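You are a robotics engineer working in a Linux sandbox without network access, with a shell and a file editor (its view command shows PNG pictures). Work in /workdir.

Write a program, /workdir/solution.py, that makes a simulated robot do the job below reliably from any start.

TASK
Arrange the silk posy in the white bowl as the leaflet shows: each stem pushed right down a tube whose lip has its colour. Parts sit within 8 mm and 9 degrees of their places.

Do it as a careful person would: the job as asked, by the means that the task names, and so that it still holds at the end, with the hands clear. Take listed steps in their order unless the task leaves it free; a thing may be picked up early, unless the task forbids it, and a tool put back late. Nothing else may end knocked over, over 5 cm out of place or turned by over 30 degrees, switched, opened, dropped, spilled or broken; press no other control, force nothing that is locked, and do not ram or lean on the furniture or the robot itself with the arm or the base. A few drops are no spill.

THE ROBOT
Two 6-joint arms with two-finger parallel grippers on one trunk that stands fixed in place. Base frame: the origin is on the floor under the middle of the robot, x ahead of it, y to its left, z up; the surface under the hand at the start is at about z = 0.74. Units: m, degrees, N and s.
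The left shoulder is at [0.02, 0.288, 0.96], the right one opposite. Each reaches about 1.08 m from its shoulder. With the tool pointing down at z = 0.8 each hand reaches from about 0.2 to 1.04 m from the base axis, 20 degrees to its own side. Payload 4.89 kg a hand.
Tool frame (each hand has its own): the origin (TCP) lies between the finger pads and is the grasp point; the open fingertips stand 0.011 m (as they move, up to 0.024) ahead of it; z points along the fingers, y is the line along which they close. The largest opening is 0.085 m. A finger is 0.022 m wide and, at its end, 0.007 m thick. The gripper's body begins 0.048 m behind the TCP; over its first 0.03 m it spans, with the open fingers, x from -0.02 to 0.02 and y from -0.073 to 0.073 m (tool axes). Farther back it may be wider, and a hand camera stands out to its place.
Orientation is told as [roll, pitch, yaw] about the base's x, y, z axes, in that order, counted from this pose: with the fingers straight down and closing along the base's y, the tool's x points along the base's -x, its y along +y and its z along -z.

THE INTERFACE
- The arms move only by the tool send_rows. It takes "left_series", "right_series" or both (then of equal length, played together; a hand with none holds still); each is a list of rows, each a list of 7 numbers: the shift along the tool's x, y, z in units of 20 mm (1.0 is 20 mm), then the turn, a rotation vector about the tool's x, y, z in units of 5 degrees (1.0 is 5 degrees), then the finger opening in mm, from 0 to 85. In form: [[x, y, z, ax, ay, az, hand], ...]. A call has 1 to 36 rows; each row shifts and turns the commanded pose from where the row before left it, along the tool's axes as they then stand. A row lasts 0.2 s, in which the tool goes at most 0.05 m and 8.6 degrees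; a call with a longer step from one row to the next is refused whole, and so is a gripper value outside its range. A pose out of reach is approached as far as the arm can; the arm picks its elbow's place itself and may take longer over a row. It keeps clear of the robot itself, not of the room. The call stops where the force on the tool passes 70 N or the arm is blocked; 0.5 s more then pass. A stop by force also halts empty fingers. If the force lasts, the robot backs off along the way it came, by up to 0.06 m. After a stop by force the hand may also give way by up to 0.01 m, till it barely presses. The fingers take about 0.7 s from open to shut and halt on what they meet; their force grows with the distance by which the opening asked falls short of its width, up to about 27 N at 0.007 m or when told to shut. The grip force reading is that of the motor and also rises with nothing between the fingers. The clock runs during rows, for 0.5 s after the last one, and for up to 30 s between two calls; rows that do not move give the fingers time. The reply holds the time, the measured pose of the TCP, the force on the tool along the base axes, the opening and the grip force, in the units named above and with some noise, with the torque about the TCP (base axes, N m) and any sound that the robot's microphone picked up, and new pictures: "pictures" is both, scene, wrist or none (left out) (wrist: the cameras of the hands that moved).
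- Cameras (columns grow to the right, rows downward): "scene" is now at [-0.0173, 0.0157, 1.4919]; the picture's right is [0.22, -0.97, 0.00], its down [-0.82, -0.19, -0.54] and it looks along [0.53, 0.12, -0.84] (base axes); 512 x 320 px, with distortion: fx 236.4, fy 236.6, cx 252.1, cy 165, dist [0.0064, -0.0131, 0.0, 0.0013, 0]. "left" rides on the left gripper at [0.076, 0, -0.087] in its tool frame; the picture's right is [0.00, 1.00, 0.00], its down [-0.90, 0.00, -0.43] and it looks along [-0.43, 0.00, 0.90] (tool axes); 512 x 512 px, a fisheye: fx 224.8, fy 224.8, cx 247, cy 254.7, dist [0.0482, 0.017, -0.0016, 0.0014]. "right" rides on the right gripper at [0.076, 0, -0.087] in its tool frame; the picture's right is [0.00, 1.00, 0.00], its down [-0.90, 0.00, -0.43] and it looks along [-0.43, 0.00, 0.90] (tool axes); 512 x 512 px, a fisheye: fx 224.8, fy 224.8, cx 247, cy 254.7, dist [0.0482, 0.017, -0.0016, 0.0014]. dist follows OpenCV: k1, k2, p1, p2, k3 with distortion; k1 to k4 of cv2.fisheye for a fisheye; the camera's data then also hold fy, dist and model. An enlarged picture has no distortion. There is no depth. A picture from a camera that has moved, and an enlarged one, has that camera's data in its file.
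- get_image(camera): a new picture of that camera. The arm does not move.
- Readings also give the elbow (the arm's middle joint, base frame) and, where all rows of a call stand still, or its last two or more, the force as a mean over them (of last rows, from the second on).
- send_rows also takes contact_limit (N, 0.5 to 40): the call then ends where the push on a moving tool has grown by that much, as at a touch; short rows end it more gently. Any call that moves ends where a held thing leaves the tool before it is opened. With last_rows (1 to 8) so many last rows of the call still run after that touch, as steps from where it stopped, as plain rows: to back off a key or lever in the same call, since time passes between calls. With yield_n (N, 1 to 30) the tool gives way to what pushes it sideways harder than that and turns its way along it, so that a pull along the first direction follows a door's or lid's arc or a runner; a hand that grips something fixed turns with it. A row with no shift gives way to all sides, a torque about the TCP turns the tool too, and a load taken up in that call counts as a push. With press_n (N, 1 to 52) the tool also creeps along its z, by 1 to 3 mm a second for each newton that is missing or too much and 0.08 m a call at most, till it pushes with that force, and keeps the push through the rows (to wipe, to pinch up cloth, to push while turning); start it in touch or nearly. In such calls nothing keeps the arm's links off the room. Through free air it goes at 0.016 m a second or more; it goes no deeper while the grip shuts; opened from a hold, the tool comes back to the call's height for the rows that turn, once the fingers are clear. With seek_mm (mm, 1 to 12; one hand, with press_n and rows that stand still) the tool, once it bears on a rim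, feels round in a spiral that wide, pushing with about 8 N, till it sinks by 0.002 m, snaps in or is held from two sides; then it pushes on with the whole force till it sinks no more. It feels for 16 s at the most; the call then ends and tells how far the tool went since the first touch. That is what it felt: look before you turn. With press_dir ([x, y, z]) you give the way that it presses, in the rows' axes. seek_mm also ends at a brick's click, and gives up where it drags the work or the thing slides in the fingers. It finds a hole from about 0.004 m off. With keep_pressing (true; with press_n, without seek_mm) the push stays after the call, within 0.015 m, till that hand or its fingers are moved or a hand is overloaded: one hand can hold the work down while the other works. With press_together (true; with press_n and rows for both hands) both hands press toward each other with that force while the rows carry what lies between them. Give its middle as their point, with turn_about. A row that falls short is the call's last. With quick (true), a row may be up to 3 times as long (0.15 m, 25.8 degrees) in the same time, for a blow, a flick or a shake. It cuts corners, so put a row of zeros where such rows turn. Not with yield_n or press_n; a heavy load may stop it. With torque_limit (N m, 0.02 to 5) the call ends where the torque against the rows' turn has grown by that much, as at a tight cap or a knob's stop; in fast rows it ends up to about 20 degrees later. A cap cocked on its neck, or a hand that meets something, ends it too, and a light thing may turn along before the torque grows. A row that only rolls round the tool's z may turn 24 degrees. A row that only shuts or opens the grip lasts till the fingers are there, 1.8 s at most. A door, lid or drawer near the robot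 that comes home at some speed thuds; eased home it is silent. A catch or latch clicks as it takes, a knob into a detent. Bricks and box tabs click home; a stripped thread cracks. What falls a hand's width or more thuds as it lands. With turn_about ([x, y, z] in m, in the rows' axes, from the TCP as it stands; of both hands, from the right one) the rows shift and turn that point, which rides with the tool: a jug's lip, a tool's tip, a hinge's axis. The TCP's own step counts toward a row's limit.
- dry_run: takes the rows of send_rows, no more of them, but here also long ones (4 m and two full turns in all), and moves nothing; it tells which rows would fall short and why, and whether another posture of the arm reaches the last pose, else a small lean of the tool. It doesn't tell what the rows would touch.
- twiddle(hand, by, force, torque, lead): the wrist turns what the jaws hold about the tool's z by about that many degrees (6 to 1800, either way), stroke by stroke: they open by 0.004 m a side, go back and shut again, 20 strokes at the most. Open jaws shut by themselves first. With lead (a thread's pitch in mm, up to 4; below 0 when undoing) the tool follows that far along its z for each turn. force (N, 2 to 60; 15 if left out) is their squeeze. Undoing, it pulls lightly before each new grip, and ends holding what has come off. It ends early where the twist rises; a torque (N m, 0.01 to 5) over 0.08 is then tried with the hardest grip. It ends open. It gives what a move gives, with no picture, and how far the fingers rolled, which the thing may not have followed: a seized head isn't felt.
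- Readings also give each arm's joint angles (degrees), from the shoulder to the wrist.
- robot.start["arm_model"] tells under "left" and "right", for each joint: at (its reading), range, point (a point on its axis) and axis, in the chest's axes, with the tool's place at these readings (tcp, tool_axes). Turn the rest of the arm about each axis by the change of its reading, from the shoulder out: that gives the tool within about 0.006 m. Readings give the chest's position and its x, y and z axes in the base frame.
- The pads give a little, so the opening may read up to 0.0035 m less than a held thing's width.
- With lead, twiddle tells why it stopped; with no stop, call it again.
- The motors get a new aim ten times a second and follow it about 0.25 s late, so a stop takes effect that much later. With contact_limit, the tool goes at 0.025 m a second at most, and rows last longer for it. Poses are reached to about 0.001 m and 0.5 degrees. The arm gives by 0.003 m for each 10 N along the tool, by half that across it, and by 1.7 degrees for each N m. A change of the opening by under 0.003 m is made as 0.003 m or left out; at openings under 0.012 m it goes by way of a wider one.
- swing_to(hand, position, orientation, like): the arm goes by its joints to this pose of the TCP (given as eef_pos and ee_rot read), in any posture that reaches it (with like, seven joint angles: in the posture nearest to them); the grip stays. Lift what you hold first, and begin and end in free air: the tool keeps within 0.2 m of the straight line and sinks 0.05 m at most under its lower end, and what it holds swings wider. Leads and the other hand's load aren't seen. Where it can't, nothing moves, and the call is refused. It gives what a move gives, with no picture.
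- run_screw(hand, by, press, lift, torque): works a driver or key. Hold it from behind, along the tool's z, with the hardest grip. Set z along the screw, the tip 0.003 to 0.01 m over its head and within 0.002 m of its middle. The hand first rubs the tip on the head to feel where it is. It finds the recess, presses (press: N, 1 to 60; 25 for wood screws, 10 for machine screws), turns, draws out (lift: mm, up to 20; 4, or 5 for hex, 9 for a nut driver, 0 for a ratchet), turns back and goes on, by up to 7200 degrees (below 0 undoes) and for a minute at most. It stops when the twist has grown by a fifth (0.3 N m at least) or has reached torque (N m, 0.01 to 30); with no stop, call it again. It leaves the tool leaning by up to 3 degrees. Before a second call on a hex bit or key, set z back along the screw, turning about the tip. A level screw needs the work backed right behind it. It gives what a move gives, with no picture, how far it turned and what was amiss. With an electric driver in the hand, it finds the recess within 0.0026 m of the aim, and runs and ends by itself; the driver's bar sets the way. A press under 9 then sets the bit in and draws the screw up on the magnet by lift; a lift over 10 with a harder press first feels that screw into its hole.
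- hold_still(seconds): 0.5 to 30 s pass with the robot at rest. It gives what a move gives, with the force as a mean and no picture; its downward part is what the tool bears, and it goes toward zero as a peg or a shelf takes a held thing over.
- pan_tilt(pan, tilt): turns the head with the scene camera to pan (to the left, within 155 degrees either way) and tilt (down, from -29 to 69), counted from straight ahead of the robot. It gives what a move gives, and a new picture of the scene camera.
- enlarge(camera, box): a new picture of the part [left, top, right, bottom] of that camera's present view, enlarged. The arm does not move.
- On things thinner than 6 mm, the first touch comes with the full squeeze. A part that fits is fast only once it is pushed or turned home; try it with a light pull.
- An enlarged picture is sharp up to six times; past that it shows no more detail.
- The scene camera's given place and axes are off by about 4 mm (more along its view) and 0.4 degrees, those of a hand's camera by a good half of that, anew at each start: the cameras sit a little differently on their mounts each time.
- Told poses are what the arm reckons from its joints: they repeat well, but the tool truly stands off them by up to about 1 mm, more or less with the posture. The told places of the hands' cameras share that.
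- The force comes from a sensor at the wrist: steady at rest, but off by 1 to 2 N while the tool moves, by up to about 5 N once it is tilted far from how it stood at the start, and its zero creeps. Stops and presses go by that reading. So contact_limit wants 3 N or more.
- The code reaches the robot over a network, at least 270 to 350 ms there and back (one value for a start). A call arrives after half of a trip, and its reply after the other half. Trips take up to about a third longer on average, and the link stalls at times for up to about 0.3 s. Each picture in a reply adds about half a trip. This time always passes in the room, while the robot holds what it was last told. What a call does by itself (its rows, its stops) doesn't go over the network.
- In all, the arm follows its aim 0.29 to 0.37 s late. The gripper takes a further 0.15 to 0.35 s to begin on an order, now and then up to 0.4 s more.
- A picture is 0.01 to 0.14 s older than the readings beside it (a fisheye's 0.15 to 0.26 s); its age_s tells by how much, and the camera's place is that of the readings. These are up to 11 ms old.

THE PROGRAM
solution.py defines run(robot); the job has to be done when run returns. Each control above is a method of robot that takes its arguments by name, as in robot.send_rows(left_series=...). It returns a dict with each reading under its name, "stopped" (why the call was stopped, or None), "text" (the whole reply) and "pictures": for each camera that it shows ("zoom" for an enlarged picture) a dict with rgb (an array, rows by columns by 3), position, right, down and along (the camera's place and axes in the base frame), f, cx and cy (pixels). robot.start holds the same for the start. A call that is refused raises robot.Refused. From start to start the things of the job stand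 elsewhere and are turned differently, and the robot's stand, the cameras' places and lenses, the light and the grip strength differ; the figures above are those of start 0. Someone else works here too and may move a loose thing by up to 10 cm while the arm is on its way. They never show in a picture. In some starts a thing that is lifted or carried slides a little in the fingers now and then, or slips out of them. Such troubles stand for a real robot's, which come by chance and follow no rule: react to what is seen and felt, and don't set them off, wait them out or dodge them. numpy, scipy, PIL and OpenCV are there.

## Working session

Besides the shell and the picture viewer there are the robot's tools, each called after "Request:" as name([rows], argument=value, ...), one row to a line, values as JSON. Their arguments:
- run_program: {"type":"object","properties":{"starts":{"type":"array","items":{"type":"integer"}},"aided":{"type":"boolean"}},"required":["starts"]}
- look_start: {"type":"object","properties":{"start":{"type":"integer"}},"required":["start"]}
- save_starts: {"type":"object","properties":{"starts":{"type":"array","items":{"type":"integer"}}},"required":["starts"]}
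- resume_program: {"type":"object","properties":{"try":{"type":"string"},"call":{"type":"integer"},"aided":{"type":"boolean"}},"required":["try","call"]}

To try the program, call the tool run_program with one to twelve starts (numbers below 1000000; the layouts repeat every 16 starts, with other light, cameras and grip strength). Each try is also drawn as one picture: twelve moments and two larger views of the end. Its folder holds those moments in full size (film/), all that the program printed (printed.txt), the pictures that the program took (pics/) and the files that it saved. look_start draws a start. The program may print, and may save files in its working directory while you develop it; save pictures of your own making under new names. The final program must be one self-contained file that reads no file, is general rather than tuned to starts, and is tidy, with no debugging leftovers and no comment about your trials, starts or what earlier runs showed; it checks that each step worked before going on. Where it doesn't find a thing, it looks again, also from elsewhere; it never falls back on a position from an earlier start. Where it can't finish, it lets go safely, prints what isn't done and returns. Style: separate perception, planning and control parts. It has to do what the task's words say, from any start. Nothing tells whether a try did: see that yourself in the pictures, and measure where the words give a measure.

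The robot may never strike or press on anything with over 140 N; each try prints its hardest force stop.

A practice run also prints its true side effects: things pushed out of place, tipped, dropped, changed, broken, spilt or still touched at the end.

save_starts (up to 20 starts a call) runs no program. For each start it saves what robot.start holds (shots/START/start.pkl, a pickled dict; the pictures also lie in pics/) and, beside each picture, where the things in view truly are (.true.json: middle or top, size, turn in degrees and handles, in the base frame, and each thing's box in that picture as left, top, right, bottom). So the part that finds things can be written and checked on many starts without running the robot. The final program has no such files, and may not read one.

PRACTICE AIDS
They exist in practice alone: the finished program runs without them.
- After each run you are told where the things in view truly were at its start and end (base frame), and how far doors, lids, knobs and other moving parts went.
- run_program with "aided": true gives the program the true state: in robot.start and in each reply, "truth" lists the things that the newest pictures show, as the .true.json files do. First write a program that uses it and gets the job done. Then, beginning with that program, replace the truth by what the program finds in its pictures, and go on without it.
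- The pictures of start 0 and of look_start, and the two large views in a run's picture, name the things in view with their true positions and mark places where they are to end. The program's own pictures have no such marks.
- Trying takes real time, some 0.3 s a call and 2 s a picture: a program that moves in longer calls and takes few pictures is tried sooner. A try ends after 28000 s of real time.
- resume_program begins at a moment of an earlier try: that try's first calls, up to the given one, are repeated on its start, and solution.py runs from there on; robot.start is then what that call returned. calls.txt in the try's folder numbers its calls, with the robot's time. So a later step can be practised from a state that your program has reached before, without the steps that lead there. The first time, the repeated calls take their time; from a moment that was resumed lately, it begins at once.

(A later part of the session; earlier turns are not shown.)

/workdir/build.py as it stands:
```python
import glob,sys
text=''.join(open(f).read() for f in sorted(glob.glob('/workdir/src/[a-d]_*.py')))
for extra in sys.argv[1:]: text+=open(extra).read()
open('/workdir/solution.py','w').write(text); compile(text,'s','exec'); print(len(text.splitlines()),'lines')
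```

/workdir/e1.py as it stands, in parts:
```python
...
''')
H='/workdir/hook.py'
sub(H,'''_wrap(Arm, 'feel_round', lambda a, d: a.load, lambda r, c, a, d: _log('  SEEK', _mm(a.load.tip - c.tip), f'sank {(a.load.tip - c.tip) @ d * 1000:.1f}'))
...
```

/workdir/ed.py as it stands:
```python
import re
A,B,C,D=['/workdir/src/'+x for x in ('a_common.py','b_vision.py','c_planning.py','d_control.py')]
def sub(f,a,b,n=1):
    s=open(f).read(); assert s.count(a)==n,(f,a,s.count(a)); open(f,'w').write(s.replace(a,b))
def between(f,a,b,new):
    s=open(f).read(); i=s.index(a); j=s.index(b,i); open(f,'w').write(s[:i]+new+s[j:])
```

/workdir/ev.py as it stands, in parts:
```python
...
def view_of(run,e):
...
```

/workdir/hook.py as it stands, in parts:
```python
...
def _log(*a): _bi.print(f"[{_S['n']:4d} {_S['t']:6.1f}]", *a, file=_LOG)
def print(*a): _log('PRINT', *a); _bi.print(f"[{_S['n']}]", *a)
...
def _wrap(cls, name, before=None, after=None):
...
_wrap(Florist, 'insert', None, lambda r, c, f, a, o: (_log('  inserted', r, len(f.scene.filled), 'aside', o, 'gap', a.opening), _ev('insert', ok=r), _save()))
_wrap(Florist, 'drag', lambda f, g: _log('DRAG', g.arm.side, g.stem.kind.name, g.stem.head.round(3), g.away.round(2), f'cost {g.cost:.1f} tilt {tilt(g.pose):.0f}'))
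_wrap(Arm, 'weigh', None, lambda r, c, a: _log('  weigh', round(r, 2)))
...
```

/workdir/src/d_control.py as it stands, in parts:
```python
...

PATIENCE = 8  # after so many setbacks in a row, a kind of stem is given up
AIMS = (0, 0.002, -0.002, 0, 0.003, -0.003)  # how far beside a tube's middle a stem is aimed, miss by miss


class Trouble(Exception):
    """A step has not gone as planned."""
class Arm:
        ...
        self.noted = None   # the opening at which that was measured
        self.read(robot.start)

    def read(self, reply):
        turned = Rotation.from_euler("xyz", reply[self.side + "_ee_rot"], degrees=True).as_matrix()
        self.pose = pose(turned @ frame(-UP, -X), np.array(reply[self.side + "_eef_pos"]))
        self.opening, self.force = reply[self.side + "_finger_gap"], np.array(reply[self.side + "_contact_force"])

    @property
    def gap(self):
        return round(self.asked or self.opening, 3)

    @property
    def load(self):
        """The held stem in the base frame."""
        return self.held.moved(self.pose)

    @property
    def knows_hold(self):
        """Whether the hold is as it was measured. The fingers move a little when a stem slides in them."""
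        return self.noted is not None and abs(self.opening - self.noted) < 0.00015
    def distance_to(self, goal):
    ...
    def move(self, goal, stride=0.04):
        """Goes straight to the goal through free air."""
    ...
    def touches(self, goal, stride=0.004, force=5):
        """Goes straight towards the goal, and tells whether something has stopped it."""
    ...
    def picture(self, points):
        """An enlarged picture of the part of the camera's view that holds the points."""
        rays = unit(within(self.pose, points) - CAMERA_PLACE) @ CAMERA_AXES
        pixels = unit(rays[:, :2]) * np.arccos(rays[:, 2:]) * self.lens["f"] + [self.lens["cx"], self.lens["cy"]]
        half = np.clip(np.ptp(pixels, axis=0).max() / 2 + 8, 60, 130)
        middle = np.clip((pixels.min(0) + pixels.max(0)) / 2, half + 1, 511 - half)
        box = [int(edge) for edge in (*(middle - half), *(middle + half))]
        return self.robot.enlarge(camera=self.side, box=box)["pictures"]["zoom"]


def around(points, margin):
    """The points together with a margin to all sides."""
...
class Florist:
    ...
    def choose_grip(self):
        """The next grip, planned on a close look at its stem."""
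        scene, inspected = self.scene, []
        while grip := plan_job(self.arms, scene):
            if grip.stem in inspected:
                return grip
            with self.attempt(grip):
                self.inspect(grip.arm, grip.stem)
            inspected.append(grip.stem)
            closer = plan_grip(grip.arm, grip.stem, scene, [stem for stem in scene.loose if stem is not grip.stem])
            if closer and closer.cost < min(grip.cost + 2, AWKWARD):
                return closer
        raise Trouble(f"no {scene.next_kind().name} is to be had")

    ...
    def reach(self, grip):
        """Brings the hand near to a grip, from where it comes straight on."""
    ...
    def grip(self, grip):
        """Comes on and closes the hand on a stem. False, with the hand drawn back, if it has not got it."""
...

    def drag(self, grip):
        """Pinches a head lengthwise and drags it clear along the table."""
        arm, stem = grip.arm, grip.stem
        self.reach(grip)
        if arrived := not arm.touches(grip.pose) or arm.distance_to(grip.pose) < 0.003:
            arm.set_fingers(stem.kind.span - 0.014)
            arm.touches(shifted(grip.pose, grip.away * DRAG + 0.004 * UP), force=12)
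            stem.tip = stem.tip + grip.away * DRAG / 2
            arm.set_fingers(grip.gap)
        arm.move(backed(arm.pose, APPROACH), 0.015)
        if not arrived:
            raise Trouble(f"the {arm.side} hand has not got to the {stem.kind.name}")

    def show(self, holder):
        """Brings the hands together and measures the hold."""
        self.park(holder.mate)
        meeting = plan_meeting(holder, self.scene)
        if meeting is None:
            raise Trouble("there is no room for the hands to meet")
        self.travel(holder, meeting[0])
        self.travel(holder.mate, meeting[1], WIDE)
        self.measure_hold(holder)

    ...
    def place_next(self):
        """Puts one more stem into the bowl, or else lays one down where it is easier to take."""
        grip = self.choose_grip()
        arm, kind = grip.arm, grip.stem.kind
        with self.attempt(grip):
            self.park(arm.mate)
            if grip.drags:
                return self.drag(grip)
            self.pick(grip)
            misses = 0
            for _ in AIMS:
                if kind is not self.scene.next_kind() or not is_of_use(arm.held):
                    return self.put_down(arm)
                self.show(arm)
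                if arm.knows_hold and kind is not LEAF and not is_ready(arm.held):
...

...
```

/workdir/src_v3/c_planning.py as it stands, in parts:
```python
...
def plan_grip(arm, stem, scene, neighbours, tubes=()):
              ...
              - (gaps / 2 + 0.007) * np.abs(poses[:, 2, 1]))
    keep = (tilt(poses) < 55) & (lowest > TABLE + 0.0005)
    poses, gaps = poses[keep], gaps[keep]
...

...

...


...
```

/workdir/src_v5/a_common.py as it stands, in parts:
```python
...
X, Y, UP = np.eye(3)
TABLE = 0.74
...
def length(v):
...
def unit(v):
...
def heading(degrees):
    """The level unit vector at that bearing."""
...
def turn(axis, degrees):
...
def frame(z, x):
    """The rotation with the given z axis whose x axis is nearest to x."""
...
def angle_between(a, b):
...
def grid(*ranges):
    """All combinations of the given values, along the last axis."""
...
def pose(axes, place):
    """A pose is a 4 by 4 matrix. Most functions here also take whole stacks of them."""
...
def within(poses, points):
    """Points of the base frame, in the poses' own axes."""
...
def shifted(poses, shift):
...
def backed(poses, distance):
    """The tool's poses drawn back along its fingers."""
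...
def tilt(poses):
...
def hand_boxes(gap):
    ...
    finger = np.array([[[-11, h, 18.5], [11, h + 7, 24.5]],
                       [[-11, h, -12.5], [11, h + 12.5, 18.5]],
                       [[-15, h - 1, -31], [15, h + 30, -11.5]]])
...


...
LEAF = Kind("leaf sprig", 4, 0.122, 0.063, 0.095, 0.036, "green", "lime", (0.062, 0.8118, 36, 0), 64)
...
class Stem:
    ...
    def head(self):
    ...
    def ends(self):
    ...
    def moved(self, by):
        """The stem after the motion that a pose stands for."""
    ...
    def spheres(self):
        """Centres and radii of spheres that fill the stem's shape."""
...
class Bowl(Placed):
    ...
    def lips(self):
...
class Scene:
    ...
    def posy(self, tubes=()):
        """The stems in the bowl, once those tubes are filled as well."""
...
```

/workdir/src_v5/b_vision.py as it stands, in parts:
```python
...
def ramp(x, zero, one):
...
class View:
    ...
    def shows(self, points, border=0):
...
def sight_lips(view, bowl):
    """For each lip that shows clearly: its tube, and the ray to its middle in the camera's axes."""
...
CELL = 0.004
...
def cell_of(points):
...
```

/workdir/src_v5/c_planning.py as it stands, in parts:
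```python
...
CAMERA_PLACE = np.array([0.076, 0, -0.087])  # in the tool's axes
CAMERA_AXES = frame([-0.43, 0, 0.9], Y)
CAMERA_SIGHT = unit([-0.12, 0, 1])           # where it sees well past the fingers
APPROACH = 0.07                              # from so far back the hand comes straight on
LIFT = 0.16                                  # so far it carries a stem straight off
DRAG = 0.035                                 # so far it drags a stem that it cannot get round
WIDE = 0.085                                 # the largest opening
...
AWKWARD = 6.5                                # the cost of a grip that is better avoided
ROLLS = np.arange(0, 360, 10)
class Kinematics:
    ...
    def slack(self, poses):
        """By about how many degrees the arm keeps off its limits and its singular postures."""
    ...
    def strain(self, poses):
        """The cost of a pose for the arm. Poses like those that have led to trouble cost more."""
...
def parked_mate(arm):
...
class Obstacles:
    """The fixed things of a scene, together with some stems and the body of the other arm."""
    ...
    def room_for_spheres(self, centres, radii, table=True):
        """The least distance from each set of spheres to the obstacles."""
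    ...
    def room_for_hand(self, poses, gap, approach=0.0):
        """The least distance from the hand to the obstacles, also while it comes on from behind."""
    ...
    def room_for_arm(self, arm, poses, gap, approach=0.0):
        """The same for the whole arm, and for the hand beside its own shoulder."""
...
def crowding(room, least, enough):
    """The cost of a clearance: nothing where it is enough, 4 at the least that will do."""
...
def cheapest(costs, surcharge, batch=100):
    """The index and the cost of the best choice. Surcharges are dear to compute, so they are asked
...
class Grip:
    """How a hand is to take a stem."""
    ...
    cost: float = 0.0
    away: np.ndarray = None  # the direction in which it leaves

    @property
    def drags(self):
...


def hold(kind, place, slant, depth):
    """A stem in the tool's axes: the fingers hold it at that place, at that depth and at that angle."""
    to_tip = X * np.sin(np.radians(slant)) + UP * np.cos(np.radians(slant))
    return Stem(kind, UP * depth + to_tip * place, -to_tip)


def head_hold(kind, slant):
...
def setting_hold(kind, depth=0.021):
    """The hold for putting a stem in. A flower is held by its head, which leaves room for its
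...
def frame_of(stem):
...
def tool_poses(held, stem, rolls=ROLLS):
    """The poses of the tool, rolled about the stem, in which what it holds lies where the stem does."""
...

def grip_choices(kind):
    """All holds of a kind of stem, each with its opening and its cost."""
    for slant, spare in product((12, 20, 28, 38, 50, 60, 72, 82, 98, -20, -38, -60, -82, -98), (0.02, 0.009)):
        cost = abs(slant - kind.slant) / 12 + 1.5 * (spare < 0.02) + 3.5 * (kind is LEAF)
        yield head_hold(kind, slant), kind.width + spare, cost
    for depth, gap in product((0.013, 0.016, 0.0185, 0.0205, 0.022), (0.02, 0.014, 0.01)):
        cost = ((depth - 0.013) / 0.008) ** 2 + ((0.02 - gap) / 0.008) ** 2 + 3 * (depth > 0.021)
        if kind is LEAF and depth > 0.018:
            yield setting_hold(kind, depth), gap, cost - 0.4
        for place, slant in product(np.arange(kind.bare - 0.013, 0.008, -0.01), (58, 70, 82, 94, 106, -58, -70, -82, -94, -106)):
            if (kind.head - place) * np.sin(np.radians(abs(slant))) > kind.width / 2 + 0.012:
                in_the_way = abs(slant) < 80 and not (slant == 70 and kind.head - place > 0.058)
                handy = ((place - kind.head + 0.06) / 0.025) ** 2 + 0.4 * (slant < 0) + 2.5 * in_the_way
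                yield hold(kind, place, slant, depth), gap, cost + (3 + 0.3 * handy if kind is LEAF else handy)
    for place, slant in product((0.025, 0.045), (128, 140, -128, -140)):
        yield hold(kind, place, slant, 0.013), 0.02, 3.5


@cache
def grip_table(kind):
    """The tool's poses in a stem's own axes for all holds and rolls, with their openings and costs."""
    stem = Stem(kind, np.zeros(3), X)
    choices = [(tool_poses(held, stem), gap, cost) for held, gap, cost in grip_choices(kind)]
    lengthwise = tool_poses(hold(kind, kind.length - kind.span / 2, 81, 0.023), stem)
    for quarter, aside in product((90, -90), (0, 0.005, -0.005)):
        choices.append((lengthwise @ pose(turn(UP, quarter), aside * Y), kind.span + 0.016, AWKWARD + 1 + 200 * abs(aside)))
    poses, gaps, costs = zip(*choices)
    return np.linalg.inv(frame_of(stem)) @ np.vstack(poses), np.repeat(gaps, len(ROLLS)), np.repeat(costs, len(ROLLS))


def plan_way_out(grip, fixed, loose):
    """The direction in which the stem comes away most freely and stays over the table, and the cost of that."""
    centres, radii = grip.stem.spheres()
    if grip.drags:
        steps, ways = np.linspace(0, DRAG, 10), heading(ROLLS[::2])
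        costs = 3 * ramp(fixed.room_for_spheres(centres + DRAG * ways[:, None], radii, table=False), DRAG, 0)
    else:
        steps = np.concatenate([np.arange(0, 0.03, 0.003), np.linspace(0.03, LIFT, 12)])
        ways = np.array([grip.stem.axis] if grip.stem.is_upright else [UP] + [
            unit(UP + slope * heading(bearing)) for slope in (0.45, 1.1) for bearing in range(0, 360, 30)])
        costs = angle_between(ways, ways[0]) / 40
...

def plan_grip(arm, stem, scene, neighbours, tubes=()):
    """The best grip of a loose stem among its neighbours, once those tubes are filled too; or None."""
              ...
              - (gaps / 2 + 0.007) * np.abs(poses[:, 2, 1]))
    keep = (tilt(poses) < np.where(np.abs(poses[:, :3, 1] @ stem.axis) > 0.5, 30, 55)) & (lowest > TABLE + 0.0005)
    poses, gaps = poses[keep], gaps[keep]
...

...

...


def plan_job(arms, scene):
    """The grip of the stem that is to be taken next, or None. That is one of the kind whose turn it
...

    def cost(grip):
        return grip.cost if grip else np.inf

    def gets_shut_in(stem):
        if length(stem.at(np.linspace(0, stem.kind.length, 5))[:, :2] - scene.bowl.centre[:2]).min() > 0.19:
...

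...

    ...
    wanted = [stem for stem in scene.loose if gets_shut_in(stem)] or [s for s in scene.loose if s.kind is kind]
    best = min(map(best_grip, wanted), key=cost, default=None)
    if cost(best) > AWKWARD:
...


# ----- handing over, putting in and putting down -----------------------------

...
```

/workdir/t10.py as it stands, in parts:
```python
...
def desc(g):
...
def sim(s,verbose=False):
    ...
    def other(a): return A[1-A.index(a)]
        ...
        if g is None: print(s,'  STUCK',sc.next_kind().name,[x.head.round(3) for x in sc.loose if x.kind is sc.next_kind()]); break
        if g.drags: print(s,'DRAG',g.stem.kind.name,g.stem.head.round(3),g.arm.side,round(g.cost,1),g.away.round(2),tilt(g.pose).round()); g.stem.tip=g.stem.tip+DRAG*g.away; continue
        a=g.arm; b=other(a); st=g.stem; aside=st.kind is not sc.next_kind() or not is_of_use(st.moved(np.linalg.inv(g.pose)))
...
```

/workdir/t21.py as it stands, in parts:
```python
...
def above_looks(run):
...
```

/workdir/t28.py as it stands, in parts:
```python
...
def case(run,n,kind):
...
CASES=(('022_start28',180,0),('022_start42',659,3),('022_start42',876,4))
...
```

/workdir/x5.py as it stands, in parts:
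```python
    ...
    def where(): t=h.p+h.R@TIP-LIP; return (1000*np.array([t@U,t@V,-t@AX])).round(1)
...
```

View /tmp/cases.png

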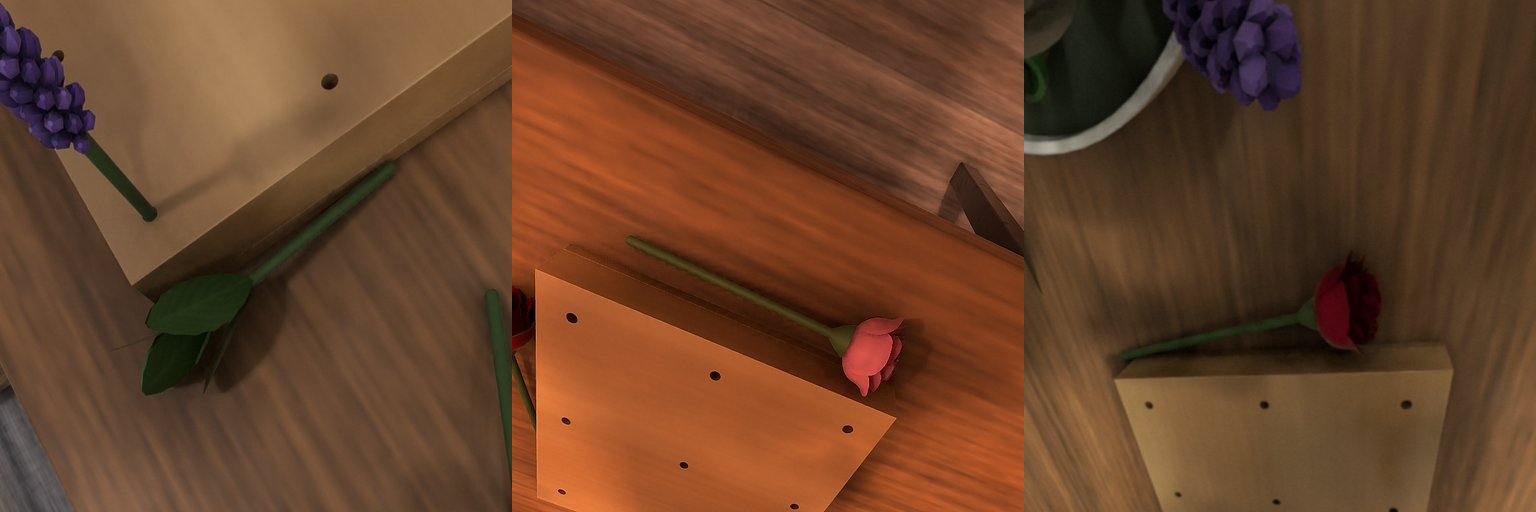

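```bash
cd /workdir && for r in 019 020 029 030 031; do echo == $r; head -c 900 runs/${r}_start28/printed.txt; echo; tail -3 runs/${r}_start28/calls.txt | cut -c1-150; done; sed -n 178,186p runs/022_start28/calls.txt | cut -c1-140; ls *.py | tr '\n' ' '
```

```text
== 019
[0.4293 0.354  0.7728] [-0.18  0.32 -0.93]
   [0.414, 0.365, 0.754] 10.0 81
press moved [ 0.2 -0.1 -0.2] F [-1.6  0.7  5.8] 0.0032 
   [0.414, 0.365, 0.754] 9.0 81
drag moved [ 3.1 -3.  -1.4] F [-1.7  1.3  5.1] 0.0032 
   [0.414, 0.365, 0.754] 9.0 81
drag moved [ 3.5 -2.5 -1.8] F [-0.9  1.3  3.5] 0.0032 
   [0.414, 0.365, 0.754] 9.0 81
drag moved [ 3.9 -2.  -2.6] F [-0.6  0.8  2.4] 0.0032 
   [0.414, 0.365, 0.754] 9.0 81
drag moved [ 3.  -1.6 -0.5] F [-1.6  4.   5.7] 0.0032 
   [0.414, 0.365, 0.754] 9.0 81

224 490.5 s send_rows
225 490.9 s get_image
226 491.5 s enlarge
== 020
back moved [  6.6 -13.4  37.3] F [-0.2  0.8 -0.5] 0.0032 
 left [-0.9 -0.1 -0.3] [ 0.6  0.8 -0.5] 0.0759 None
down left [ 0.2 -0.3  0.1] [0.4 0.8 0.4] 0.0759 None
   [0.414, 0.365, 0.754] 9.0 81
shut moved [ 0.1 -1.9  2.7] F [-0.9 -2.   6.9] 0.0486 
   [0.416, 0.364, 0.755] 36.0 80
drag moved [  6.6 -32.8   3.2] F [1.9 0.1 5.3] 0.0381 
   [0.421, 0.348, 0.756] -40.0 79
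open moved [-0.5 -0.1  0.5] F [ 0.   0.7 -0.3] 0.0759 
back moved [  3.1 -17.3  43.8] F [ 0.   0.5 -0.5] 0.0759 
   [0.423, 0.348, 0.754] -51.0 80

227 499.2 s send_rows
228 499.6 s enlarge
229 500.3 s get_image
== 029
[196, 196, 316, 316] 913.9 216.1 250.2
[126, 126, 386, 386] 353.6 234.3 252.7
[126, 1, 386, 261] 119.4 255.8 255.8
[126, 10, 386, 270] 167.7 152.3 359.4
[126, 20, 386, 280] 267.3 232.9 474.4
[126, 30, 386, 290] 278.2 233.1 456.5
[176, 1, 336, 161] 358.0 229.7 668.8
[176, 10, 336, 170] 381.8 229.2 661.9
[156, 1, 356, 201] 181.8 122.0 389.6
[1, 1, 261, 261] 228.5 489.8 489.8
[30, 30, 290, 290] 212.1 454.7 454.7
[50, 50, 310, 310] 203.1 435.5 435.5
[60, 20, 320, 280] 194.6 417.1 417.1
[0, 0, 512, 512] 119.4 255.8 255.8
Traceback (most recent call last):
  File "solution.py", line 6, in run
    pickle.dump((out,robot.start['pictures']['left']),open('zooms.pkl','wb'))
           
14 12.7 s enlarge
15 13.2 s enlarge
16 13.8 s enlarge
== 030
[196, 196, 316, 316] 913.9 216.1 250.2
[126, 126, 386, 386] 353.6 234.3 252.7
[126, 1, 386, 261] 119.4 255.8 255.8
[126, 10, 386, 270] 167.7 152.3 359.4
[126, 20, 386, 280] 267.3 232.9 474.4
[176, 1, 336, 161] 358.0 229.7 668.8
[156, 1, 356, 201] 181.8 122.0 389.6
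[156, 12, 356, 212] 325.6 231.3 574.3
[166, 1, 346, 181] 327.9 230.9 622.7
[156, 20, 356, 220] 342.3 230.9 565.1
[110, 20, 370, 280] 267.6 273.7 473.5
[140, 20, 400, 280] 176.9 132.5 379.1

12 11.5 s enlarge
13 12.1 s enlarge
14 12.7 s enlarge
== 031
up left [ 0.3  0.3 -0.4] [ 0.9 -0.6 -0.4] 0.0304 None
over left [0.7 1.2 1. ] [-0.3 -0.7 -0.2] 0.0304 None
 left [-0.   1.   0.3] [ 0.1 -0.5  0.3] 0.0304 None
 left [-0.5 -0.5  0.2] [-0.3 -0.1 -0.3] 0.0304 None
d 16 left [-0.5 -0.5 -0.7] [0.5 0.3 0.4] 0.0304 None
   fingertip below block top 28.3
 left [ 0.3 -0.4 -0.3] [ 0.1  0.  -0.5] 0.0304 None
 left [-1.1  0.6  0.7] [-0.6  0.  -0.2] 0.0304 None
 left [ 0.6 -0.2 -0.6] [-0.2 -0.3 -0.2] 0.0304 None
d 13 left [ 0.8 -0.2  0. ] [0.  0.2 0.4] 0.0304 None
   fingertip below block top 29.0
 left [ 0.6 -0.1  0.2] [-0.2 -0.2 -0.7] 0.0304 None
 left [-0.4 -0.8  0.2] [-0.3  0.3 -0.2] 0.0304 None
 left [0.5 0.4 0. ] [-0.4  0.3  0. ] 0.0304 None
d 11.5 left [ 0.2  0.5 -1.2] [-0.6 -0.1  0.4] 0.0304 None
   fingertip below block top 27.8
 left [ 0.1 -0.4  0.5] [-0.3 -0.1 -0.1] 0.0304 None
 left [0.3 0.5 0.4] [-0.6 -0.2 -0.2] 0.0304 None
 left [-0.7  
73 161.4 s send_rows
74 161.8 s enlarge
75 164.0 s send_rows
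178 425.1 s enlarge
179 427.2 s send_rows
180 427.6 s enlarge
181 433.7 s send_rows
182 435.0 s send_rows
183 438.6 s send_rows
184 441.4 s send_rows
185 443.4 s send_rows
186 445.3 s send_rows
base.py build.py depths.py dev.py e1.py e2.py e3.py e4.py e5.py ed.py ev.py exp1.py exp2.py exp3.py exp4.py exp5.py fitbowl.py fitbowl2.py grips.py hist.py hook.py mkx.py mock.py mont.py q.py solution.py t.py t10.py t11.py t12.py t13.py t14.py t15.py t16.py t17.py t18.py t19.py t2.py t20.py t21.py t22.py t23.py t24.py t25.py t26.py t27.py t28.py t3.py t30.py t31.py t4.py t5.py t6.py t7.py t8.py t9.py x1.py x2.py x3.py x4.py x5.py xbase.py 
```

```bash
cd /workdir && export OMP_NUM_THREADS=1 && cat > e3.py <<'E'
from ed import *
sub(A,'[11, h + 12.5, 18.5]','[11, h + 11.5, 18.5]')
sub(C,'''DRAG = 0.035                                 # so far it drags a stem that it cannot get round''',
      '''PUSH = 0.06                                  # so far it pushes a stem that it cannot get round''')
between(C,'''    @property
    def drags(self):''','''

def hold(''','''    @property
    def pushes(self):
        """Whether the fingers come down beyond the head, to push the stem along till it can be taken."""
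        return (self.pose[:3, 3] - self.stem.tip) @ self.stem.axis > self.stem.kind.length + 0.008
''')
between(C,'''def grip_choices(kind):''','''def plan_grip(''','''def grip_choices(kind):
    """All holds of a kind of stem, each with its opening and its cost."""
    for slant, spare in product((12, 20, 28, 38, 50, 60, 72, 82, 98, -20, -38, -60, -82, -98), (0.02, 0.009)):
        cost = abs(slant - kind.slant) / 12 + 1.5 * (spare < 0.02) + 3.5 * (kind is LEAF)
        yield head_hold(kind, slant), kind.width + spare, cost
    for depth, gap in product((0.013, 0.016, 0.0185, 0.0205, 0.022), (0.02, 0.014, 0.01)):
        cost = ((depth - 0.013) / 0.008) ** 2 + ((0.02 - gap) / 0.008) ** 2 + 3 * (depth > 0.021)
        if kind is LEAF and depth > 0.018:
            yield setting_hold(kind, depth), gap, cost - 0.4
        for place, slant in product(np.arange(kind.bare - 0.013, 0.008, -0.01), (58, 70, 82, 94, 106, -58, -70, -82, -94, -106)):
            if (kind.head - place) * np.sin(np.radians(abs(slant))) > kind.width / 2 + 0.012:
                in_the_way = abs(slant) < 80 and not (slant == 70 and kind.head - place > 0.058)
                handy = ((place - kind.head + 0.06) / 0.025) ** 2 + 0.4 * (slant < 0) + 2.5 * in_the_way
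                total = cost + (3 + 0.3 * handy if kind is LEAF else handy)
                for aside in (0, 0.0015, -0.0015) if gap == 0.01 and abs(slant) == 82 else (0,):
                    yield hold(kind, place, slant, depth, aside), gap, total + 1000 * abs(aside)
    for place, slant in product((0.025, 0.045), (128, 140, -128, -140)):
        yield hold(kind, place, slant, 0.013), 0.02, 3.5
    for slant, depth, aside in product((82, -82), (0.01, 0.018), (0, 0.006, -0.006)):
        yield hold(kind, kind.length + 0.018, slant, depth, aside), 0.004, AWKWARD + 1 + 50 * depth + 150 * abs(aside)


@cache
def grip_table(kind):
    """The tool's poses in a stem's own axes for all holds and rolls, with their openings and costs."""
    stem = Stem(kind, np.zeros(3), X)
    holds, gaps, costs = zip(*grip_choices(kind))
    poses = np.linalg.inv(frame_of(stem)) @ np.vstack([tool_poses(held, stem) for held in holds])
    return poses, np.repeat(gaps, len(ROLLS)), np.repeat(costs, len(ROLLS))


def plan_way_out(grip, fixed, loose):
    """The direction in which the stem comes away most freely and stays over the table, and the cost of that."""
    centres, radii = grip.stem.spheres()
    if grip.pushes:
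        steps, veer = np.linspace(0, PUSH, 15), np.arange(-25, 26, 5)
        ways = turn(UP, veer[:, None]) @ unit(grip.stem.axis * [-1, -1, 0])
        costs = np.abs(veer) / 50 + 2 * ramp(fixed.room_for_spheres(centres + PUSH * ways[:, None], radii, table=False), 0.03, 0)
    else:
        steps = np.concatenate([np.arange(0, 0.03, 0.003), np.linspace(0.03, LIFT, 12)])
        ways = np.array([grip.stem.axis] if grip.stem.is_upright else [UP] + [
            unit(UP + slope * heading(bearing)) for slope in (0.45, 1.1) for bearing in range(0, 360, 30)])
        costs = angle_between(ways, ways[0]) / 40
    inside = CELL * ndimage.distance_transform_edt(fixed.scene.table)[cell_of(grip.stem.head + steps[-1] * ways)]
    risks = ramp(inside, 0.07, 0)
    costs += 10 * risks ** 2 if grip.pushes else 1.5 * (risks - risks.min())

    def rubbing(index):
        shifts = steps[:, None] * ways[index]
        poses, total = shifted(grip.pose, shifts), 0
        for obstacles, weight in ((fixed, 2500), (loose, 1200)):
            for room in (obstacles.room_for_spheres(centres + shifts[:, None], radii),
                         obstacles.room_for_hand(poses, grip.gap)):
                total += weight * max(min(room[0], 0.003) - room.min() - 0.0005, 0)
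        return total + (np.inf if grip.arm.kinematics.slack(poses[-1]) < -2 else 0)

    index, total = cheapest(costs, lambda part: [rubbing(i) for i in part], 1)
    return ways[index or 0], total


''')
sub(C,'''def hold(kind, place, slant, depth):''','''def hold(kind, place, slant, depth, aside=0.0):''')
sub(C,'''UP * depth + to_tip * place, -to_tip)''','''UP * depth + Y * aside + to_tip * place, -to_tip)''')
sub(C,'''(tilt(poses) < np.where(np.abs(poses[:, :3, 1] @ stem.axis) > 0.5, 30, 55))''','''(tilt(poses) < 55)''')
between(D,'''    def drag(self, grip):''','''    def show(self''','''    def push(self, grip):
        """Pushes a stem along the table, till it lies more freely."""
        arm, stem = grip.arm, grip.stem
        self.reach(grip)
        if arrived := not arm.touches(grip.pose):
            arm.touches(shifted(grip.pose, grip.away * PUSH), force=4)
            stem.tip = stem.tip + grip.away * max(arm.distance_to(grip.pose) - 0.007, 0)
        arm.move(backed(arm.pose, APPROACH), 0.015)
        if not arrived:
            raise Trouble(f"the {arm.side} hand has not got to the {stem.kind.name}")

''')
sub(D,'''            if grip.drags:
                return self.drag(grip)''','''            if grip.pushes:
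                return self.push(grip)''')
H='/workdir/hook.py'
sub(H,"_wrap(Florist, 'drag', lambda f, g: _log('DRAG'","_wrap(Florist, 'push', lambda f, g: _log('PUSH'")
sub('/workdir/t10.py',"if g.drags: print(s,'DRAG'","if g.pushes: print(s,'PUSH'"); sub('/workdir/t10.py','DRAG*g.away','(PUSH-.007)*g.away')
E
python3 e3.py; cat > t32.py <<'E'
from t28 import *
for c in CASES:
    sc,x,A=case(*c); sc.loose=list(sc.loose)
    for it in range(4):
        G=[g for a in A if (g:=plan_grip(a,x,sc,sc.loose))]; g=min(G,key=lambda g:g.cost)
        h=g.stem.moved(np.linalg.inv(g.pose))
        print(c,g.arm.side,'PUSH' if g.pushes else 'grip',t10.desc(g),'aside',round(h.tip[1]*1000,1),g.away.round(2),'veer',angle_between(g.away,x.axis*[-1,-1,0]).round())
        if not g.pushes: break
        x.tip=x.tip+g.away*(PUSH-.007)
E
python3 t32.py
```

```text
('022_start28', 180, 0) left PUSH H cost 43.8 pl 140 sl -82 d 10.0 gap 4 tilt 20 lift 90 aside -0.0 [ 0.96 -0.27  0.  ] veer 25.0
('022_start28', 180, 0) right grip s cost 4.2 pl 50 sl 82 d 18.5 gap 14 tilt 0 lift 0 aside 0.0 [0. 0. 1.] veer 90.0
('022_start42', 659, 3) left grip s cost 7.7 pl 90 sl 82 d 20.5 gap 10 tilt 10 lift 0 aside -1.5 [0. 0. 1.] veer 90.0
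('022_start42', 876, 4) right grip s cost 6.7 pl 105 sl 82 d 20.5 gap 10 tilt 10 lift 24 aside -1.5 [-0.21 -0.36  0.91] veer 105.0
```

```bash
cd /workdir && export OMP_NUM_THREADS=1 && cat > t33.py <<'E'
from t28 import *
sc,x,A=case(*CASES[0])
for a in A:
    g=plan_grip(a,x,sc,sc.loose); print(a.side,g and t10.desc(g))
    if not g: continue
    fixed=Obstacles(sc,sc.posy()+[o for o in sc.loose if o.is_upright],parked_mate(a)); loose=Obstacles(sc,sc.loose,solid=False)
    c,r=x.spheres(); steps=np.linspace(0,PUSH,7)
    for v in (0,10,15,25):
        w=turn(UP,-v)@unit(x.axis*[-1,-1,0]); sh=steps[:,None]*w
        print(v,w.round(2),*[(q*1000).round(0) for o in (fixed,loose) for q in (o.room_for_spheres(c+sh[:,None],r),o.room_for_hand(shifted(g.pose,sh),g.gap))])
print([(o.kind.name,o.tip.round(3),o.head.round(3)) for o in sc.loose if length(o.head-x.head)<.2], sc.bowl)
E
python3 t33.py
```

```text
left H cost 43.8 pl 140 sl -82 d 10.0 gap 4 tilt 20 lift 90
0 [0.99 0.16 0.  ] [-3. -3. -3. -5. -6. -8. -9.] [  5.   5.   5.  -4. -14. -20. -21.] [14. 11. 11. 12. 14. 20. 26.] [ 26.  16.   6.  -4. -14. -20. -21.]
10 [ 1.   -0.01  0.  ] [-3. -3. -3. -3. -3. -3. -3.] [  5.   5.   5.  -3. -13. -14. -13.] [14. 13. 14. 17. 21. 26. 33.] [ 26.  16.   6.  -3. -13. -14. -13.]
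15 [ 0.99 -0.1   0.  ] [-3. -3. -3. -3. -3. -3. -3.] [  5.   5.   5.  -3. -12. -10.  -8.] [14. 14. 16. 19. 24. 30. 32.] [ 26.  16.   7.  -3. -12. -10.  -8.]
25 [ 0.96 -0.27  0.  ] [-3. -3. -3. -3. -3. -3. -3.] [ 5.  5.  5. -1. -6. -4. -0.] [14. 15. 19. 24. 30. 33. 25.] [26. 17.  8. -1. -6. -4. -0.]
right H cost 76.3 pl 140 sl 82 d 10.0 gap 4 tilt 10 lift 90
0 [0.99 0.16 0.  ] [-3. -3. -3. -5. -6. -8. -9.] [  6.   5.   3.  -2. -12. -22. -28.] [14. 11. 11. 12. 14. 20. 26.] [ 13.   5.   3.  -2. -12. -22. -28.]
10 [ 1.   -0.01  0.  ] [-3. -3. -3. -3. -3. -3. -3.] [  6.   6.   6.  -2. -12. -22. -26.] [14. 13. 14. 17. 21. 26. 33.] [ 13.   6.   6.  -2. -12. -22. -26.]
15 [ 0.99 -0.1   0.  ] [-3. -3. -3. -3. -3. -3. -3.] [  6.   6.   6.  -2. -11. -21. -20.] [14. 14. 16. 19. 24. 30. 32.] [ 13.   7.   7.  -2. -11. -21. -20.]
25 [ 0.96 -0.27  0.  ] [-3. -3. -3. -3. -3. -3. -3.] [  6.   6.   6.   0.  -9. -16. -12.] [14. 15. 19. 24. 30. 33. 25.] [ 13.   9.   9.   0.  -9. -16. -12.]
[('lavender stem', array([0.391, 0.392, 0.748]), array([0.391, 0.392, 0.843])), ('cream rose', array([0.476, 0.315, 0.742]), array([0.429, 0.216, 0.759]))] Bowl(x=np.float64(0.5501316165486161), y=np.float64(0.07477447398329758), yaw=np.float64(-0.04617309118771167))
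```

```bash
cd /workdir && export OMP_NUM_THREADS=1 && cat > e4.py <<'E'
from ed import *
between(C,'''    away: np.ndarray = None  # the direction in which it leaves''','''

def hold(''','''    away: np.ndarray = None  # the direction in which it leaves
    pushes: bool = False     # it does not lift the stem, but pushes it along
''')
sub(C,'''    for slant, depth, aside in product((82, -82), (0.01, 0.018), (0, 0.006, -0.006)):
        yield hold(kind, kind.length + 0.018, slant, depth, aside), 0.004, AWKWARD + 1 + 50 * depth + 150 * abs(aside)
''','')
between(C,'''def plan_way_out(grip''','''def plan_job(''','''def near_edge(scene, points):
    """How near each point is to the edge of the table, from 0 to 1."""
    return ramp(CELL * ndimage.distance_transform_edt(scene.table)[cell_of(points)], 0.07, 0)


def cost_of_coming(arm, poses, gap, fixed, loose):
    """The cost of all that the arm comes near to as it comes on to those poses."""
    firm, soft = fixed.room_for_arm(arm, poses, gap, APPROACH), loose.room_for_hand(poses, gap, APPROACH)
    return crowding(firm, 0.0005, 0.0035) + 800 * np.maximum(0.003 - soft, 0)


def cost_of_leaving(grip, steps, fixed, loose):
    """The cost of all that the hand and the stem rub against as they leave in those steps."""
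    centres, radii = grip.stem.spheres()
    shifts = steps[:, None] * grip.away
    poses, total = shifted(grip.pose, shifts), 0
    for obstacles, weight in ((fixed, 2500), (loose, 1200)):
        for room in (obstacles.room_for_spheres(centres + shifts[:, None], radii), obstacles.room_for_hand(poses, grip.gap)):
            total += weight * max(min(room[0], 0.003) - room.min() - 0.0005, 0)
    return total + (np.inf if grip.arm.kinematics.slack(poses[-1]) < -2 else 0)


def best_of(grips, steps, fixed, loose):
    """The grip that costs least with its way out, or None."""
    index, cost = cheapest(np.array([grip.cost for grip in grips]),
                           lambda part: [cost_of_leaving(grips[i], steps, fixed, loose) for i in part], 1)
    return None if index is None else replace(grips[index], cost=cost)


def plan_lift(arm, stem, fixed, loose):
    """The best way to take hold of a stem and to lift it, so that it stays over the table; or None."""
    poses, gaps, costs = grip_table(stem.kind)
    poses = frame_of(stem) @ poses
    lowest = (poses[:, 2, 3] + FINGERTIP * poses[:, 2, 2] - 0.011 * np.abs(poses[:, 2, 0])
              - (gaps / 2 + 0.007) * np.abs(poses[:, 2, 1]))
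    keep = (tilt(poses) < 55) & (lowest > TABLE + 0.0005)
    poses, gaps = poses[keep], gaps[keep]
    costs = costs[keep] + arm.kinematics.strain(poses) + (tilt(poses) / 45) ** 2
    costs[arm.kinematics.slack(backed(poses, APPROACH)) < 0] = np.inf

    def surcharge(part):
        result = np.zeros(len(part))
        for gap in set(gaps[part]):
            result[gaps[part] == gap] = cost_of_coming(arm, poses[part][gaps[part] == gap], gap, fixed, loose)
        return result

    index, cost = cheapest(costs, surcharge)
    if index is None:
        return None
    ways = np.array([stem.axis] if stem.is_upright else [UP] + [
        unit(UP + slope * heading(bearing)) for slope in (0.45, 1.1) for bearing in range(0, 360, 30)])
    risks = near_edge(fixed.scene, stem.head + LIFT * ways)
    costs = cost + angle_between(ways, ways[0]) / 40 + 1.5 * (risks - risks.min())
    grips = [Grip(arm, stem, poses[index], gaps[index], *choice) for choice in zip(costs, ways)]
    return best_of(grips, np.append(np.arange(0, 0.03, 0.003), np.linspace(0.03, LIFT, 12)), fixed, loose)


def plan_push(arm, stem, fixed, loose):
    """The best way for the shut fingers to come down beyond a stem's head and to push it along, or None."""
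    veer, lean, aside, side = grid(np.arange(-30, 31, 10), np.arange(-45, 46, 15), [0, 0.007, -0.007], [1, -1]).reshape(-1, 4).T
    ways, end, gap = turn(UP, veer[:, None]) @ unit(stem.axis * [-1, -1, 0]), stem.ends[1], 0.004
    fingertips = end - UP * min(0.008, end[2] - TABLE - 0.006) - 0.018 * ways + aside[:, None] * np.cross(UP, ways)
    poses = backed(pose(turn(ways, lean[:, None]) @ frame(-UP, side[:, None] * ways), fingertips), FINGERTIP)
    centres, radii = stem.spheres()
    freed = fixed.room_for_spheres(centres + PUSH * ways[:, None], radii, table=False)
    costs = (AWKWARD + np.abs(veer) / 40 + 150 * np.abs(aside) + 2 * ramp(freed, 0.03, 0) + arm.kinematics.strain(poses)
             + 10 * near_edge(fixed.scene, stem.head + PUSH * ways) ** 2 + cost_of_coming(arm, poses, gap, fixed, loose))
    grips = [Grip(arm, stem, start, gap, cost, way, True) for start, cost, way in zip(poses, costs, ways)]
    return best_of(grips, np.linspace(0, PUSH, 13), fixed, loose)


def cost_of(grip):
    return grip.cost if grip else np.inf


def plan_grip(arm, stem, scene, neighbours, tubes=()):
    """The best grip of a loose stem among its neighbours, once those tubes are filled too; or None."""
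    fixed = Obstacles(scene, scene.posy(tubes) + [other for other in neighbours if other.is_upright], parked_mate(arm))
    loose = Obstacles(scene, neighbours, solid=False)
    grip = plan_lift(arm, stem, fixed, loose)
    if cost_of(grip) > AWKWARD and not stem.is_upright:
        return min(grip, plan_push(arm, stem, fixed, loose), key=cost_of)
    return grip


''')
sub(C,'''    def cost(grip):
        return grip.cost if grip else np.inf

''','')
s=open(C).read(); i=s.index('def plan_job('); j=s.index('# ----- handing over'); import re
s=s[:i]+re.sub(r'(?<![\w.])cost\(', 'cost_of(', s[i:j]).replace('key=cost,','key=cost_of,')+s[j:]; open(C,'w').write(s)
sub(C,'''APPROACH = 0.07  ''','''FINGERTIP = 0.0245                           # ahead of the tool's origin, with the hand shut
APPROACH = 0.07  ''')
sub(D,"if closer and closer.cost < min(","if cost_of(closer) < min(")
E
python3 e4.py; sed -n '/^def plan_job/,/^# ----- handing/p' src/c_planning.py; time python3 t32.py
```

```text
def plan_job(arms, scene):
    """The grip of the stem that is to be taken next, or None. That is one of the kind whose turn it
    is, unless another one has to be put out of the way first."""
    def best_grip(stem, alone=False, tubes=()):
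        neighbours = [] if alone else [other for other in scene.loose if other is not stem]
        grips = [grip for arm in arms if (grip := plan_grip(arm, stem, scene, neighbours, tubes))]
        for grip in grips:
            keeps_it = kind is LEAF or is_ready(stem.moved(np.linalg.inv(grip.pose)))
            grip.cost += 3 * (stem.kind is kind and (grip.arm if keeps_it else grip.arm.mate) not in able)
        return min(grips, key=lambda grip: grip.cost + length(stem.head - grip.arm.kinematics.base), default=None)

    def gets_shut_in(stem):
        if length(stem.at(np.linspace(0, stem.kind.length, 5))[:, :2] - scene.bowl.centre[:2]).min() > 0.19:
            return False
        later = cost_of(best_grip(stem, True, scene.free_tubes(kind)))
        return later > AWKWARD and later > cost_of(best_grip(stem, True)) + 1.5

    def apart(a, b):
        return length(a.spheres()[0][:, None] - b.spheres()[0]).min()

    kind = scene.next_kind()
    able = [arm for arm in arms if plan_insertion(arm, setting_hold(kind), scene)]
    wanted = [stem for stem in scene.loose if gets_shut_in(stem)] or [s for s in scene.loose if s.kind is kind]
    best = min(map(best_grip, wanted), key=cost_of, default=None)
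    if cost_of(best) > AWKWARD:
        hemmed = [stem for stem in wanted if cost_of(best_grip(stem, True)) < cost_of(best) - 2]
        for stem, other in sorted(product(hemmed, scene.loose), key=lambda pair: apart(*pair)):
            if other not in wanted and apart(stem, other) < 0.1 and cost_of(grip := best_grip(other)) < cost_of(best) - 2:
                return grip
    return best


# ----- handing over, putting in and putting down -----------------------------
('022_start28', 180, 0) right PUSH H cost 8.7 pl 141 sl 73 d 12.0 gap 4 tilt 30 lift 90 aside -31.5 [ 0.98 -0.19  0.  ] veer 20.0
('022_start28', 180, 0) right grip s cost 5.4 pl 50 sl 82 d 18.5 gap 10 tilt 0 lift 0 aside -0.0 [0. 0. 1.] veer 90.0
('022_start42', 659, 3) left grip s cost 7.7 pl 90 sl 82 d 20.5 gap 10 tilt 10 lift 0 aside -1.5 [0. 0. 1.] veer 90.0
('022_start42', 876, 4) right grip s cost 6.7 pl 105 sl 82 d 20.5 gap 10 tilt 10 lift 24 aside -1.5 [-0.21 -0.36  0.91] veer 105.0
real	0m10.037s
user	0m7.894s
sys	0m0.632s
```

```bash
cd /workdir && export OMP_NUM_THREADS=1 && grep -n "def above_looks" -A12 t21.py; cat > t34.py <<'E'
from t21 import *
import re
for run in ('022_start30','022_start28','022_start43'):
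    calls={int(l.split()[0]):l for l in open(f'runs/{run}/calls.txt')}
    lens=pickle.load(open(f"shots/{int(run.split('start')[1])%16}/start.pkl",'rb'))['pictures']
    for e,a in list(above_looks(run))[:6]:
        b=Bowl(**e['state']['bowl']); L=lens[e['side']]; c=np.array([L['cx'],L['cy']])
        def pix(p): rays=unit(within(a['pose'],p)-CAMERA_PLACE)@CAMERA_AXES; return unit(rays[:,:2])*np.arccos(rays[:,2:])*L['f']+c
        P=pix(around(b.centre+.07*UP,.07)); half=np.clip(np.ptp(P,axis=0).max()/2+8,60,130); m=np.clip((P.min(0)+P.max(0))/2,half+1,511-half)
        s=min(1,268/length(np.abs(m-c)+half)); m2=c+(m-c)*s; lp=pix(b.lips())
        v=view_of(run,e)
        print(run,e['n'],KINDS[a['held'][0]].name[:4],'m',m.round(),'half',round(half),'scale',round(s,2),'f',round(v.focal),'lips in',(np.abs(lp-m2).max(1)<half*s-8).sum(),'now',v.shows(b.lips(),15).sum(),len(sight_lips(v,b)))
E
python3 t34.py
```

```text
3:def above_looks(run):
4-    E=events(run); out=[]
5-    for i,e in enumerate(E):
6-        if e['tag']=='look':
7-            a=e['state']['arms'][e['side']=='right']
8-            if a['held'] and not any(x['tag']=='held' and e['n'] in x['views'] for x in E[i:i+4]): out.append((e,a))
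9-    return out
10-if __name__=='__main__':
11-  ims=[]
12-  for run,n in (('022_start33',732),('022_start43',128),('022_start42',996)):
13-    for e,a in above_looks(run):
14-        if e['n']==n:
15-            v=view_of(run,e); s=st_(a['held']).moved(a['pose']); im=gam(v.rgb[...,::-1]).copy()
022_start30 106 leaf m [249. 117.] half 116 scale 0.96 f 119 lips in 14 now 14 13
022_start30 143 leaf m [249. 115.] half 114 scale 0.96 f 119 lips in 14 now 14 13
022_start30 174 leaf m [246. 119.] half 118 scale 0.96 f 119 lips in 14 now 14 14
022_start30 228 leaf m [248. 115.] half 114 scale 0.96 f 119 lips in 15 now 15 14
022_start30 260 lave m [246.  99.] half 60 scale 1 f 578 lips in 13 now 15 14
022_start30 292 lave m [248.  97.] half 60 scale 1 f 571 lips in 13 now 15 14
022_start28 65 leaf m [249. 115.] half 114 scale 0.96 f 119 lips in 14 now 14 14
022_start28 113 leaf m [246. 114.] half 113 scale 0.96 f 119 lips in 14 now 16 16
022_start28 146 leaf m [250. 117.] half 116 scale 0.96 f 119 lips in 14 now 14 14
022_start28 278 leaf m [248. 112.] half 111 scale 0.97 f 119 lips in 15 now 15 14
022_start28 320 lave m [245.  97.] half 60 scale 1 f 570 lips in 13 now 15 14
022_start28 353 lave m [249.  96.] half 60 scale 1 f 564 lips in 13 now 15 15
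022_start43 64 leaf m [248. 116.] half 115 scale 0.96 f 119 lips in 14 now 15 15
022_start43 93 leaf m [249. 115.] half 114 scale 0.96 f 119 lips in 14 now 16 16
022_start43 128 leaf m [247. 118.] half 117 scale 0.96 f 119 lips in 14 now 14 13
022_start43 142 leaf m [250. 121.] half 120 scale 0.95 f 119 lips in 12 now 14 0
022_start43 194 leaf m [244. 116.] half 115 scale 0.96 f 119 lips in 14 now 14 12
022_start43 251 leaf m [250. 117.] half 116 scale 0.96 f 119 lips in 14 now 14 13
```

```bash
cd /workdir && export OMP_NUM_THREADS=1 && cat > e5.py <<'E'
from ed import *
between(D,'''        rays = unit(within(self.pose, points) - CAMERA_PLACE)''','''        return self.robot.enlarge''','''        rays, centre = unit(within(self.pose, points) - CAMERA_PLACE) @ CAMERA_AXES, np.array([self.lens["cx"], self.lens["cy"]])
        pixels = centre + unit(rays[:, :2]) * np.arccos(rays[:, 2:]) * self.lens["f"]
        half = np.clip(np.ptp(pixels, axis=0).max() / 2 + 8, 60, 130)
        offset = np.clip((pixels.min(0) + pixels.max(0)) / 2, half + 1, 511 - half) - centre
        shrink = min(1, IMAGE_CIRCLE / length(np.abs(offset) + half))
        box = [int(edge) for corner in (offset - half, offset + half) for edge in centre + shrink * corner]
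''')
sub(D,'''PATIENCE = 8  # after so many setbacks in a row, a kind of stem is given up
AIMS = (0, 0.002, -0.002, 0, 0.003, -0.003)  # how far beside a tube's middle a stem is aimed, miss by miss
''','''PATIENCE = 8                                 # after so many setbacks in a row, a kind of stem is given up
AIMS = (0, 0.002, -0.002, 0, 0.003, -0.003)  # how far beside a tube's middle a stem is aimed, miss by miss
IMAGE_CIRCLE = 266                           # a fisheye's picture can be enlarged up to this radius, in pixels
''')
E
python3 e5.py; cat all.sh; (time timeout 560 python3 mock.py 12) 2>&1 | tail -12 & (timeout 560 python3 mock.py 3 2>&1 | tail -5) & wait
```

```text
python3 $1 0 1 2 3 4 5 6 7 > o1.txt 2>&1 & python3 $1 8 9 10 11 12 13 14 15 > o2.txt 2>&1; wait; cat o1.txt o2.txt
3 True filled 17 robot t 1447 calls 741 cpu 65
12 True filled 17 robot t 1546 calls 789 cpu 71

real	1m12.204s
user	0m58.572s
sys	0m1.497s
```

```bash
cd /workdir && export OMP_NUM_THREADS=1 && nproc && time bash all.sh t10.py 2>&1 | cut -c1-170 | tail -50
```

```text
1
0 filled 17 time 55 worst 4.1 over bowl 0.00 edge 0.00 tilts 28 28 28 28 2 2 20 2 4 4 13 4 14 13 13 14 11
1 aside pink rose [0.607 0.004 0.76 ] right s cost 6.2 pl 80 sl -58 d 20.5 gap 10 tilt 26 lift 0
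1 filled 17 time 83 worst 11.7 over bowl 0.00 edge 0.00 tilts 28 28 28 28 2 2 2 17 4 4 4 11 14 13 13 14 11
2 filled 17 time 142 worst 11.2 over bowl 0.00 edge 0.00 tilts 28 28 28 28 2 2 2 2 4 4 4 11 14 13 19 14 11
3 aside leaf sprig [ 0.337 -0.175  0.753] left s cost 9.4 pl 50 sl -82 d 22.0 gap 20 tilt 3 lift 24
3 filled 17 time 43 worst 4.1 over bowl 0.00 edge 0.00 tilts 28 28 28 31 2 2 2 23 4 4 4 13 13 14 14 13 12
4 aside leaf sprig [0.376 0.297 0.757] left H cost 6.4 pl 95 sl 82 d 10.0 gap 56 tilt 1 lift 24
4 filled 17 time 39 worst 2.5 over bowl 0.00 edge 0.00 tilts 28 28 28 28 2 2 2 2 4 4 4 4 13 13 13 13 11
5 filled 17 time 54 worst 4.2 over bowl 0.00 edge 0.00 tilts 28 28 28 28 2 2 17 2 4 4 11 4 13 14 13 14 11
6 take leaf sprig [ 0.391 -0.038  0.843] right s cost 6.6 pl 50 sl 58 d 13.0 gap 20 tilt 53 lift 5
6 filled 17 time 50 worst 3.4 over bowl 0.00 edge 0.00 tilts 28 28 28 22 2 2 6 3 4 4 5 14 14 13 13 14 11
7 take lavender stem [ 0.608 -0.304  0.747] right s cost 6.1 pl 55 sl 82 d 22.0 gap 20 tilt 5 lift 0
7 filled 17 time 97 worst 8.5 over bowl 0.00 edge 0.00 tilts 28 28 28 28 2 2 2 2 4 4 4 5 14 13 13 14 11
8 take cream rose [ 0.433 -0.282  0.762] right s cost 6.4 pl 70 sl 82 d 20.5 gap 10 tilt 49 lift 0
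8 filled 17 time 40 worst 4.0 over bowl 0.00 edge 0.00 tilts 28 28 31 28 2 2 2 2 4 4 4 4 14 13 13 14 11
9 filled 17 time 58 worst 7.1 over bowl 0.00 edge 0.00 tilts 28 28 28 28 2 2 23 2 4 4 15 4 13 14 13 14 11
10 filled 17 time 108 worst 10.5 over bowl 0.00 edge 0.00 tilts 28 28 28 28 2 2 2 12 4 4 9 4 14 13 13 14 11
11 filled 17 time 112 worst 8.7 over bowl 0.00 edge 0.00 tilts 28 28 28 28 2 2 2 23 4 4 4 13 13 14 13 14 11
12 PUSH leaf sprig [0.38  0.361 0.757] right 8.7 [ 0.98 -0.18  0.  ] 30.0
12 filled 17 time 53 worst 4.1 over bowl 0.00 edge 0.00 tilts 28 28 28 28 2 2 2 12 4 4 4 9 14 13 13 14 11
13 filled 17 time 39 worst 3.2 over bowl 0.00 edge 0.00 tilts 28 28 28 28 2 2 2 2 4 4 4 7 14 13 14 13 11
14 filled 17 time 45 worst 4.0 over bowl 0.00 edge 0.00 tilts 28 28 28 28 2 2 2 15 4 4 4 9 13 14 14 13 11
15 filled 17 time 42 worst 2.9 over bowl 0.00 edge 0.00 tilts 28 28 28 33 2 2 15 2 4 11 4 4 14 13 13 14 11
real	9m23.065s
user	14m12.039s
sys	0m12.303s
```

```bash
cd /workdir && python3 build.py hook.py && python3 -m pyflakes solution.py | head
rm -rf src_v5; cp -r src src_v6
```

```text
1932 lines
python3.13: No module named pyflakes
```

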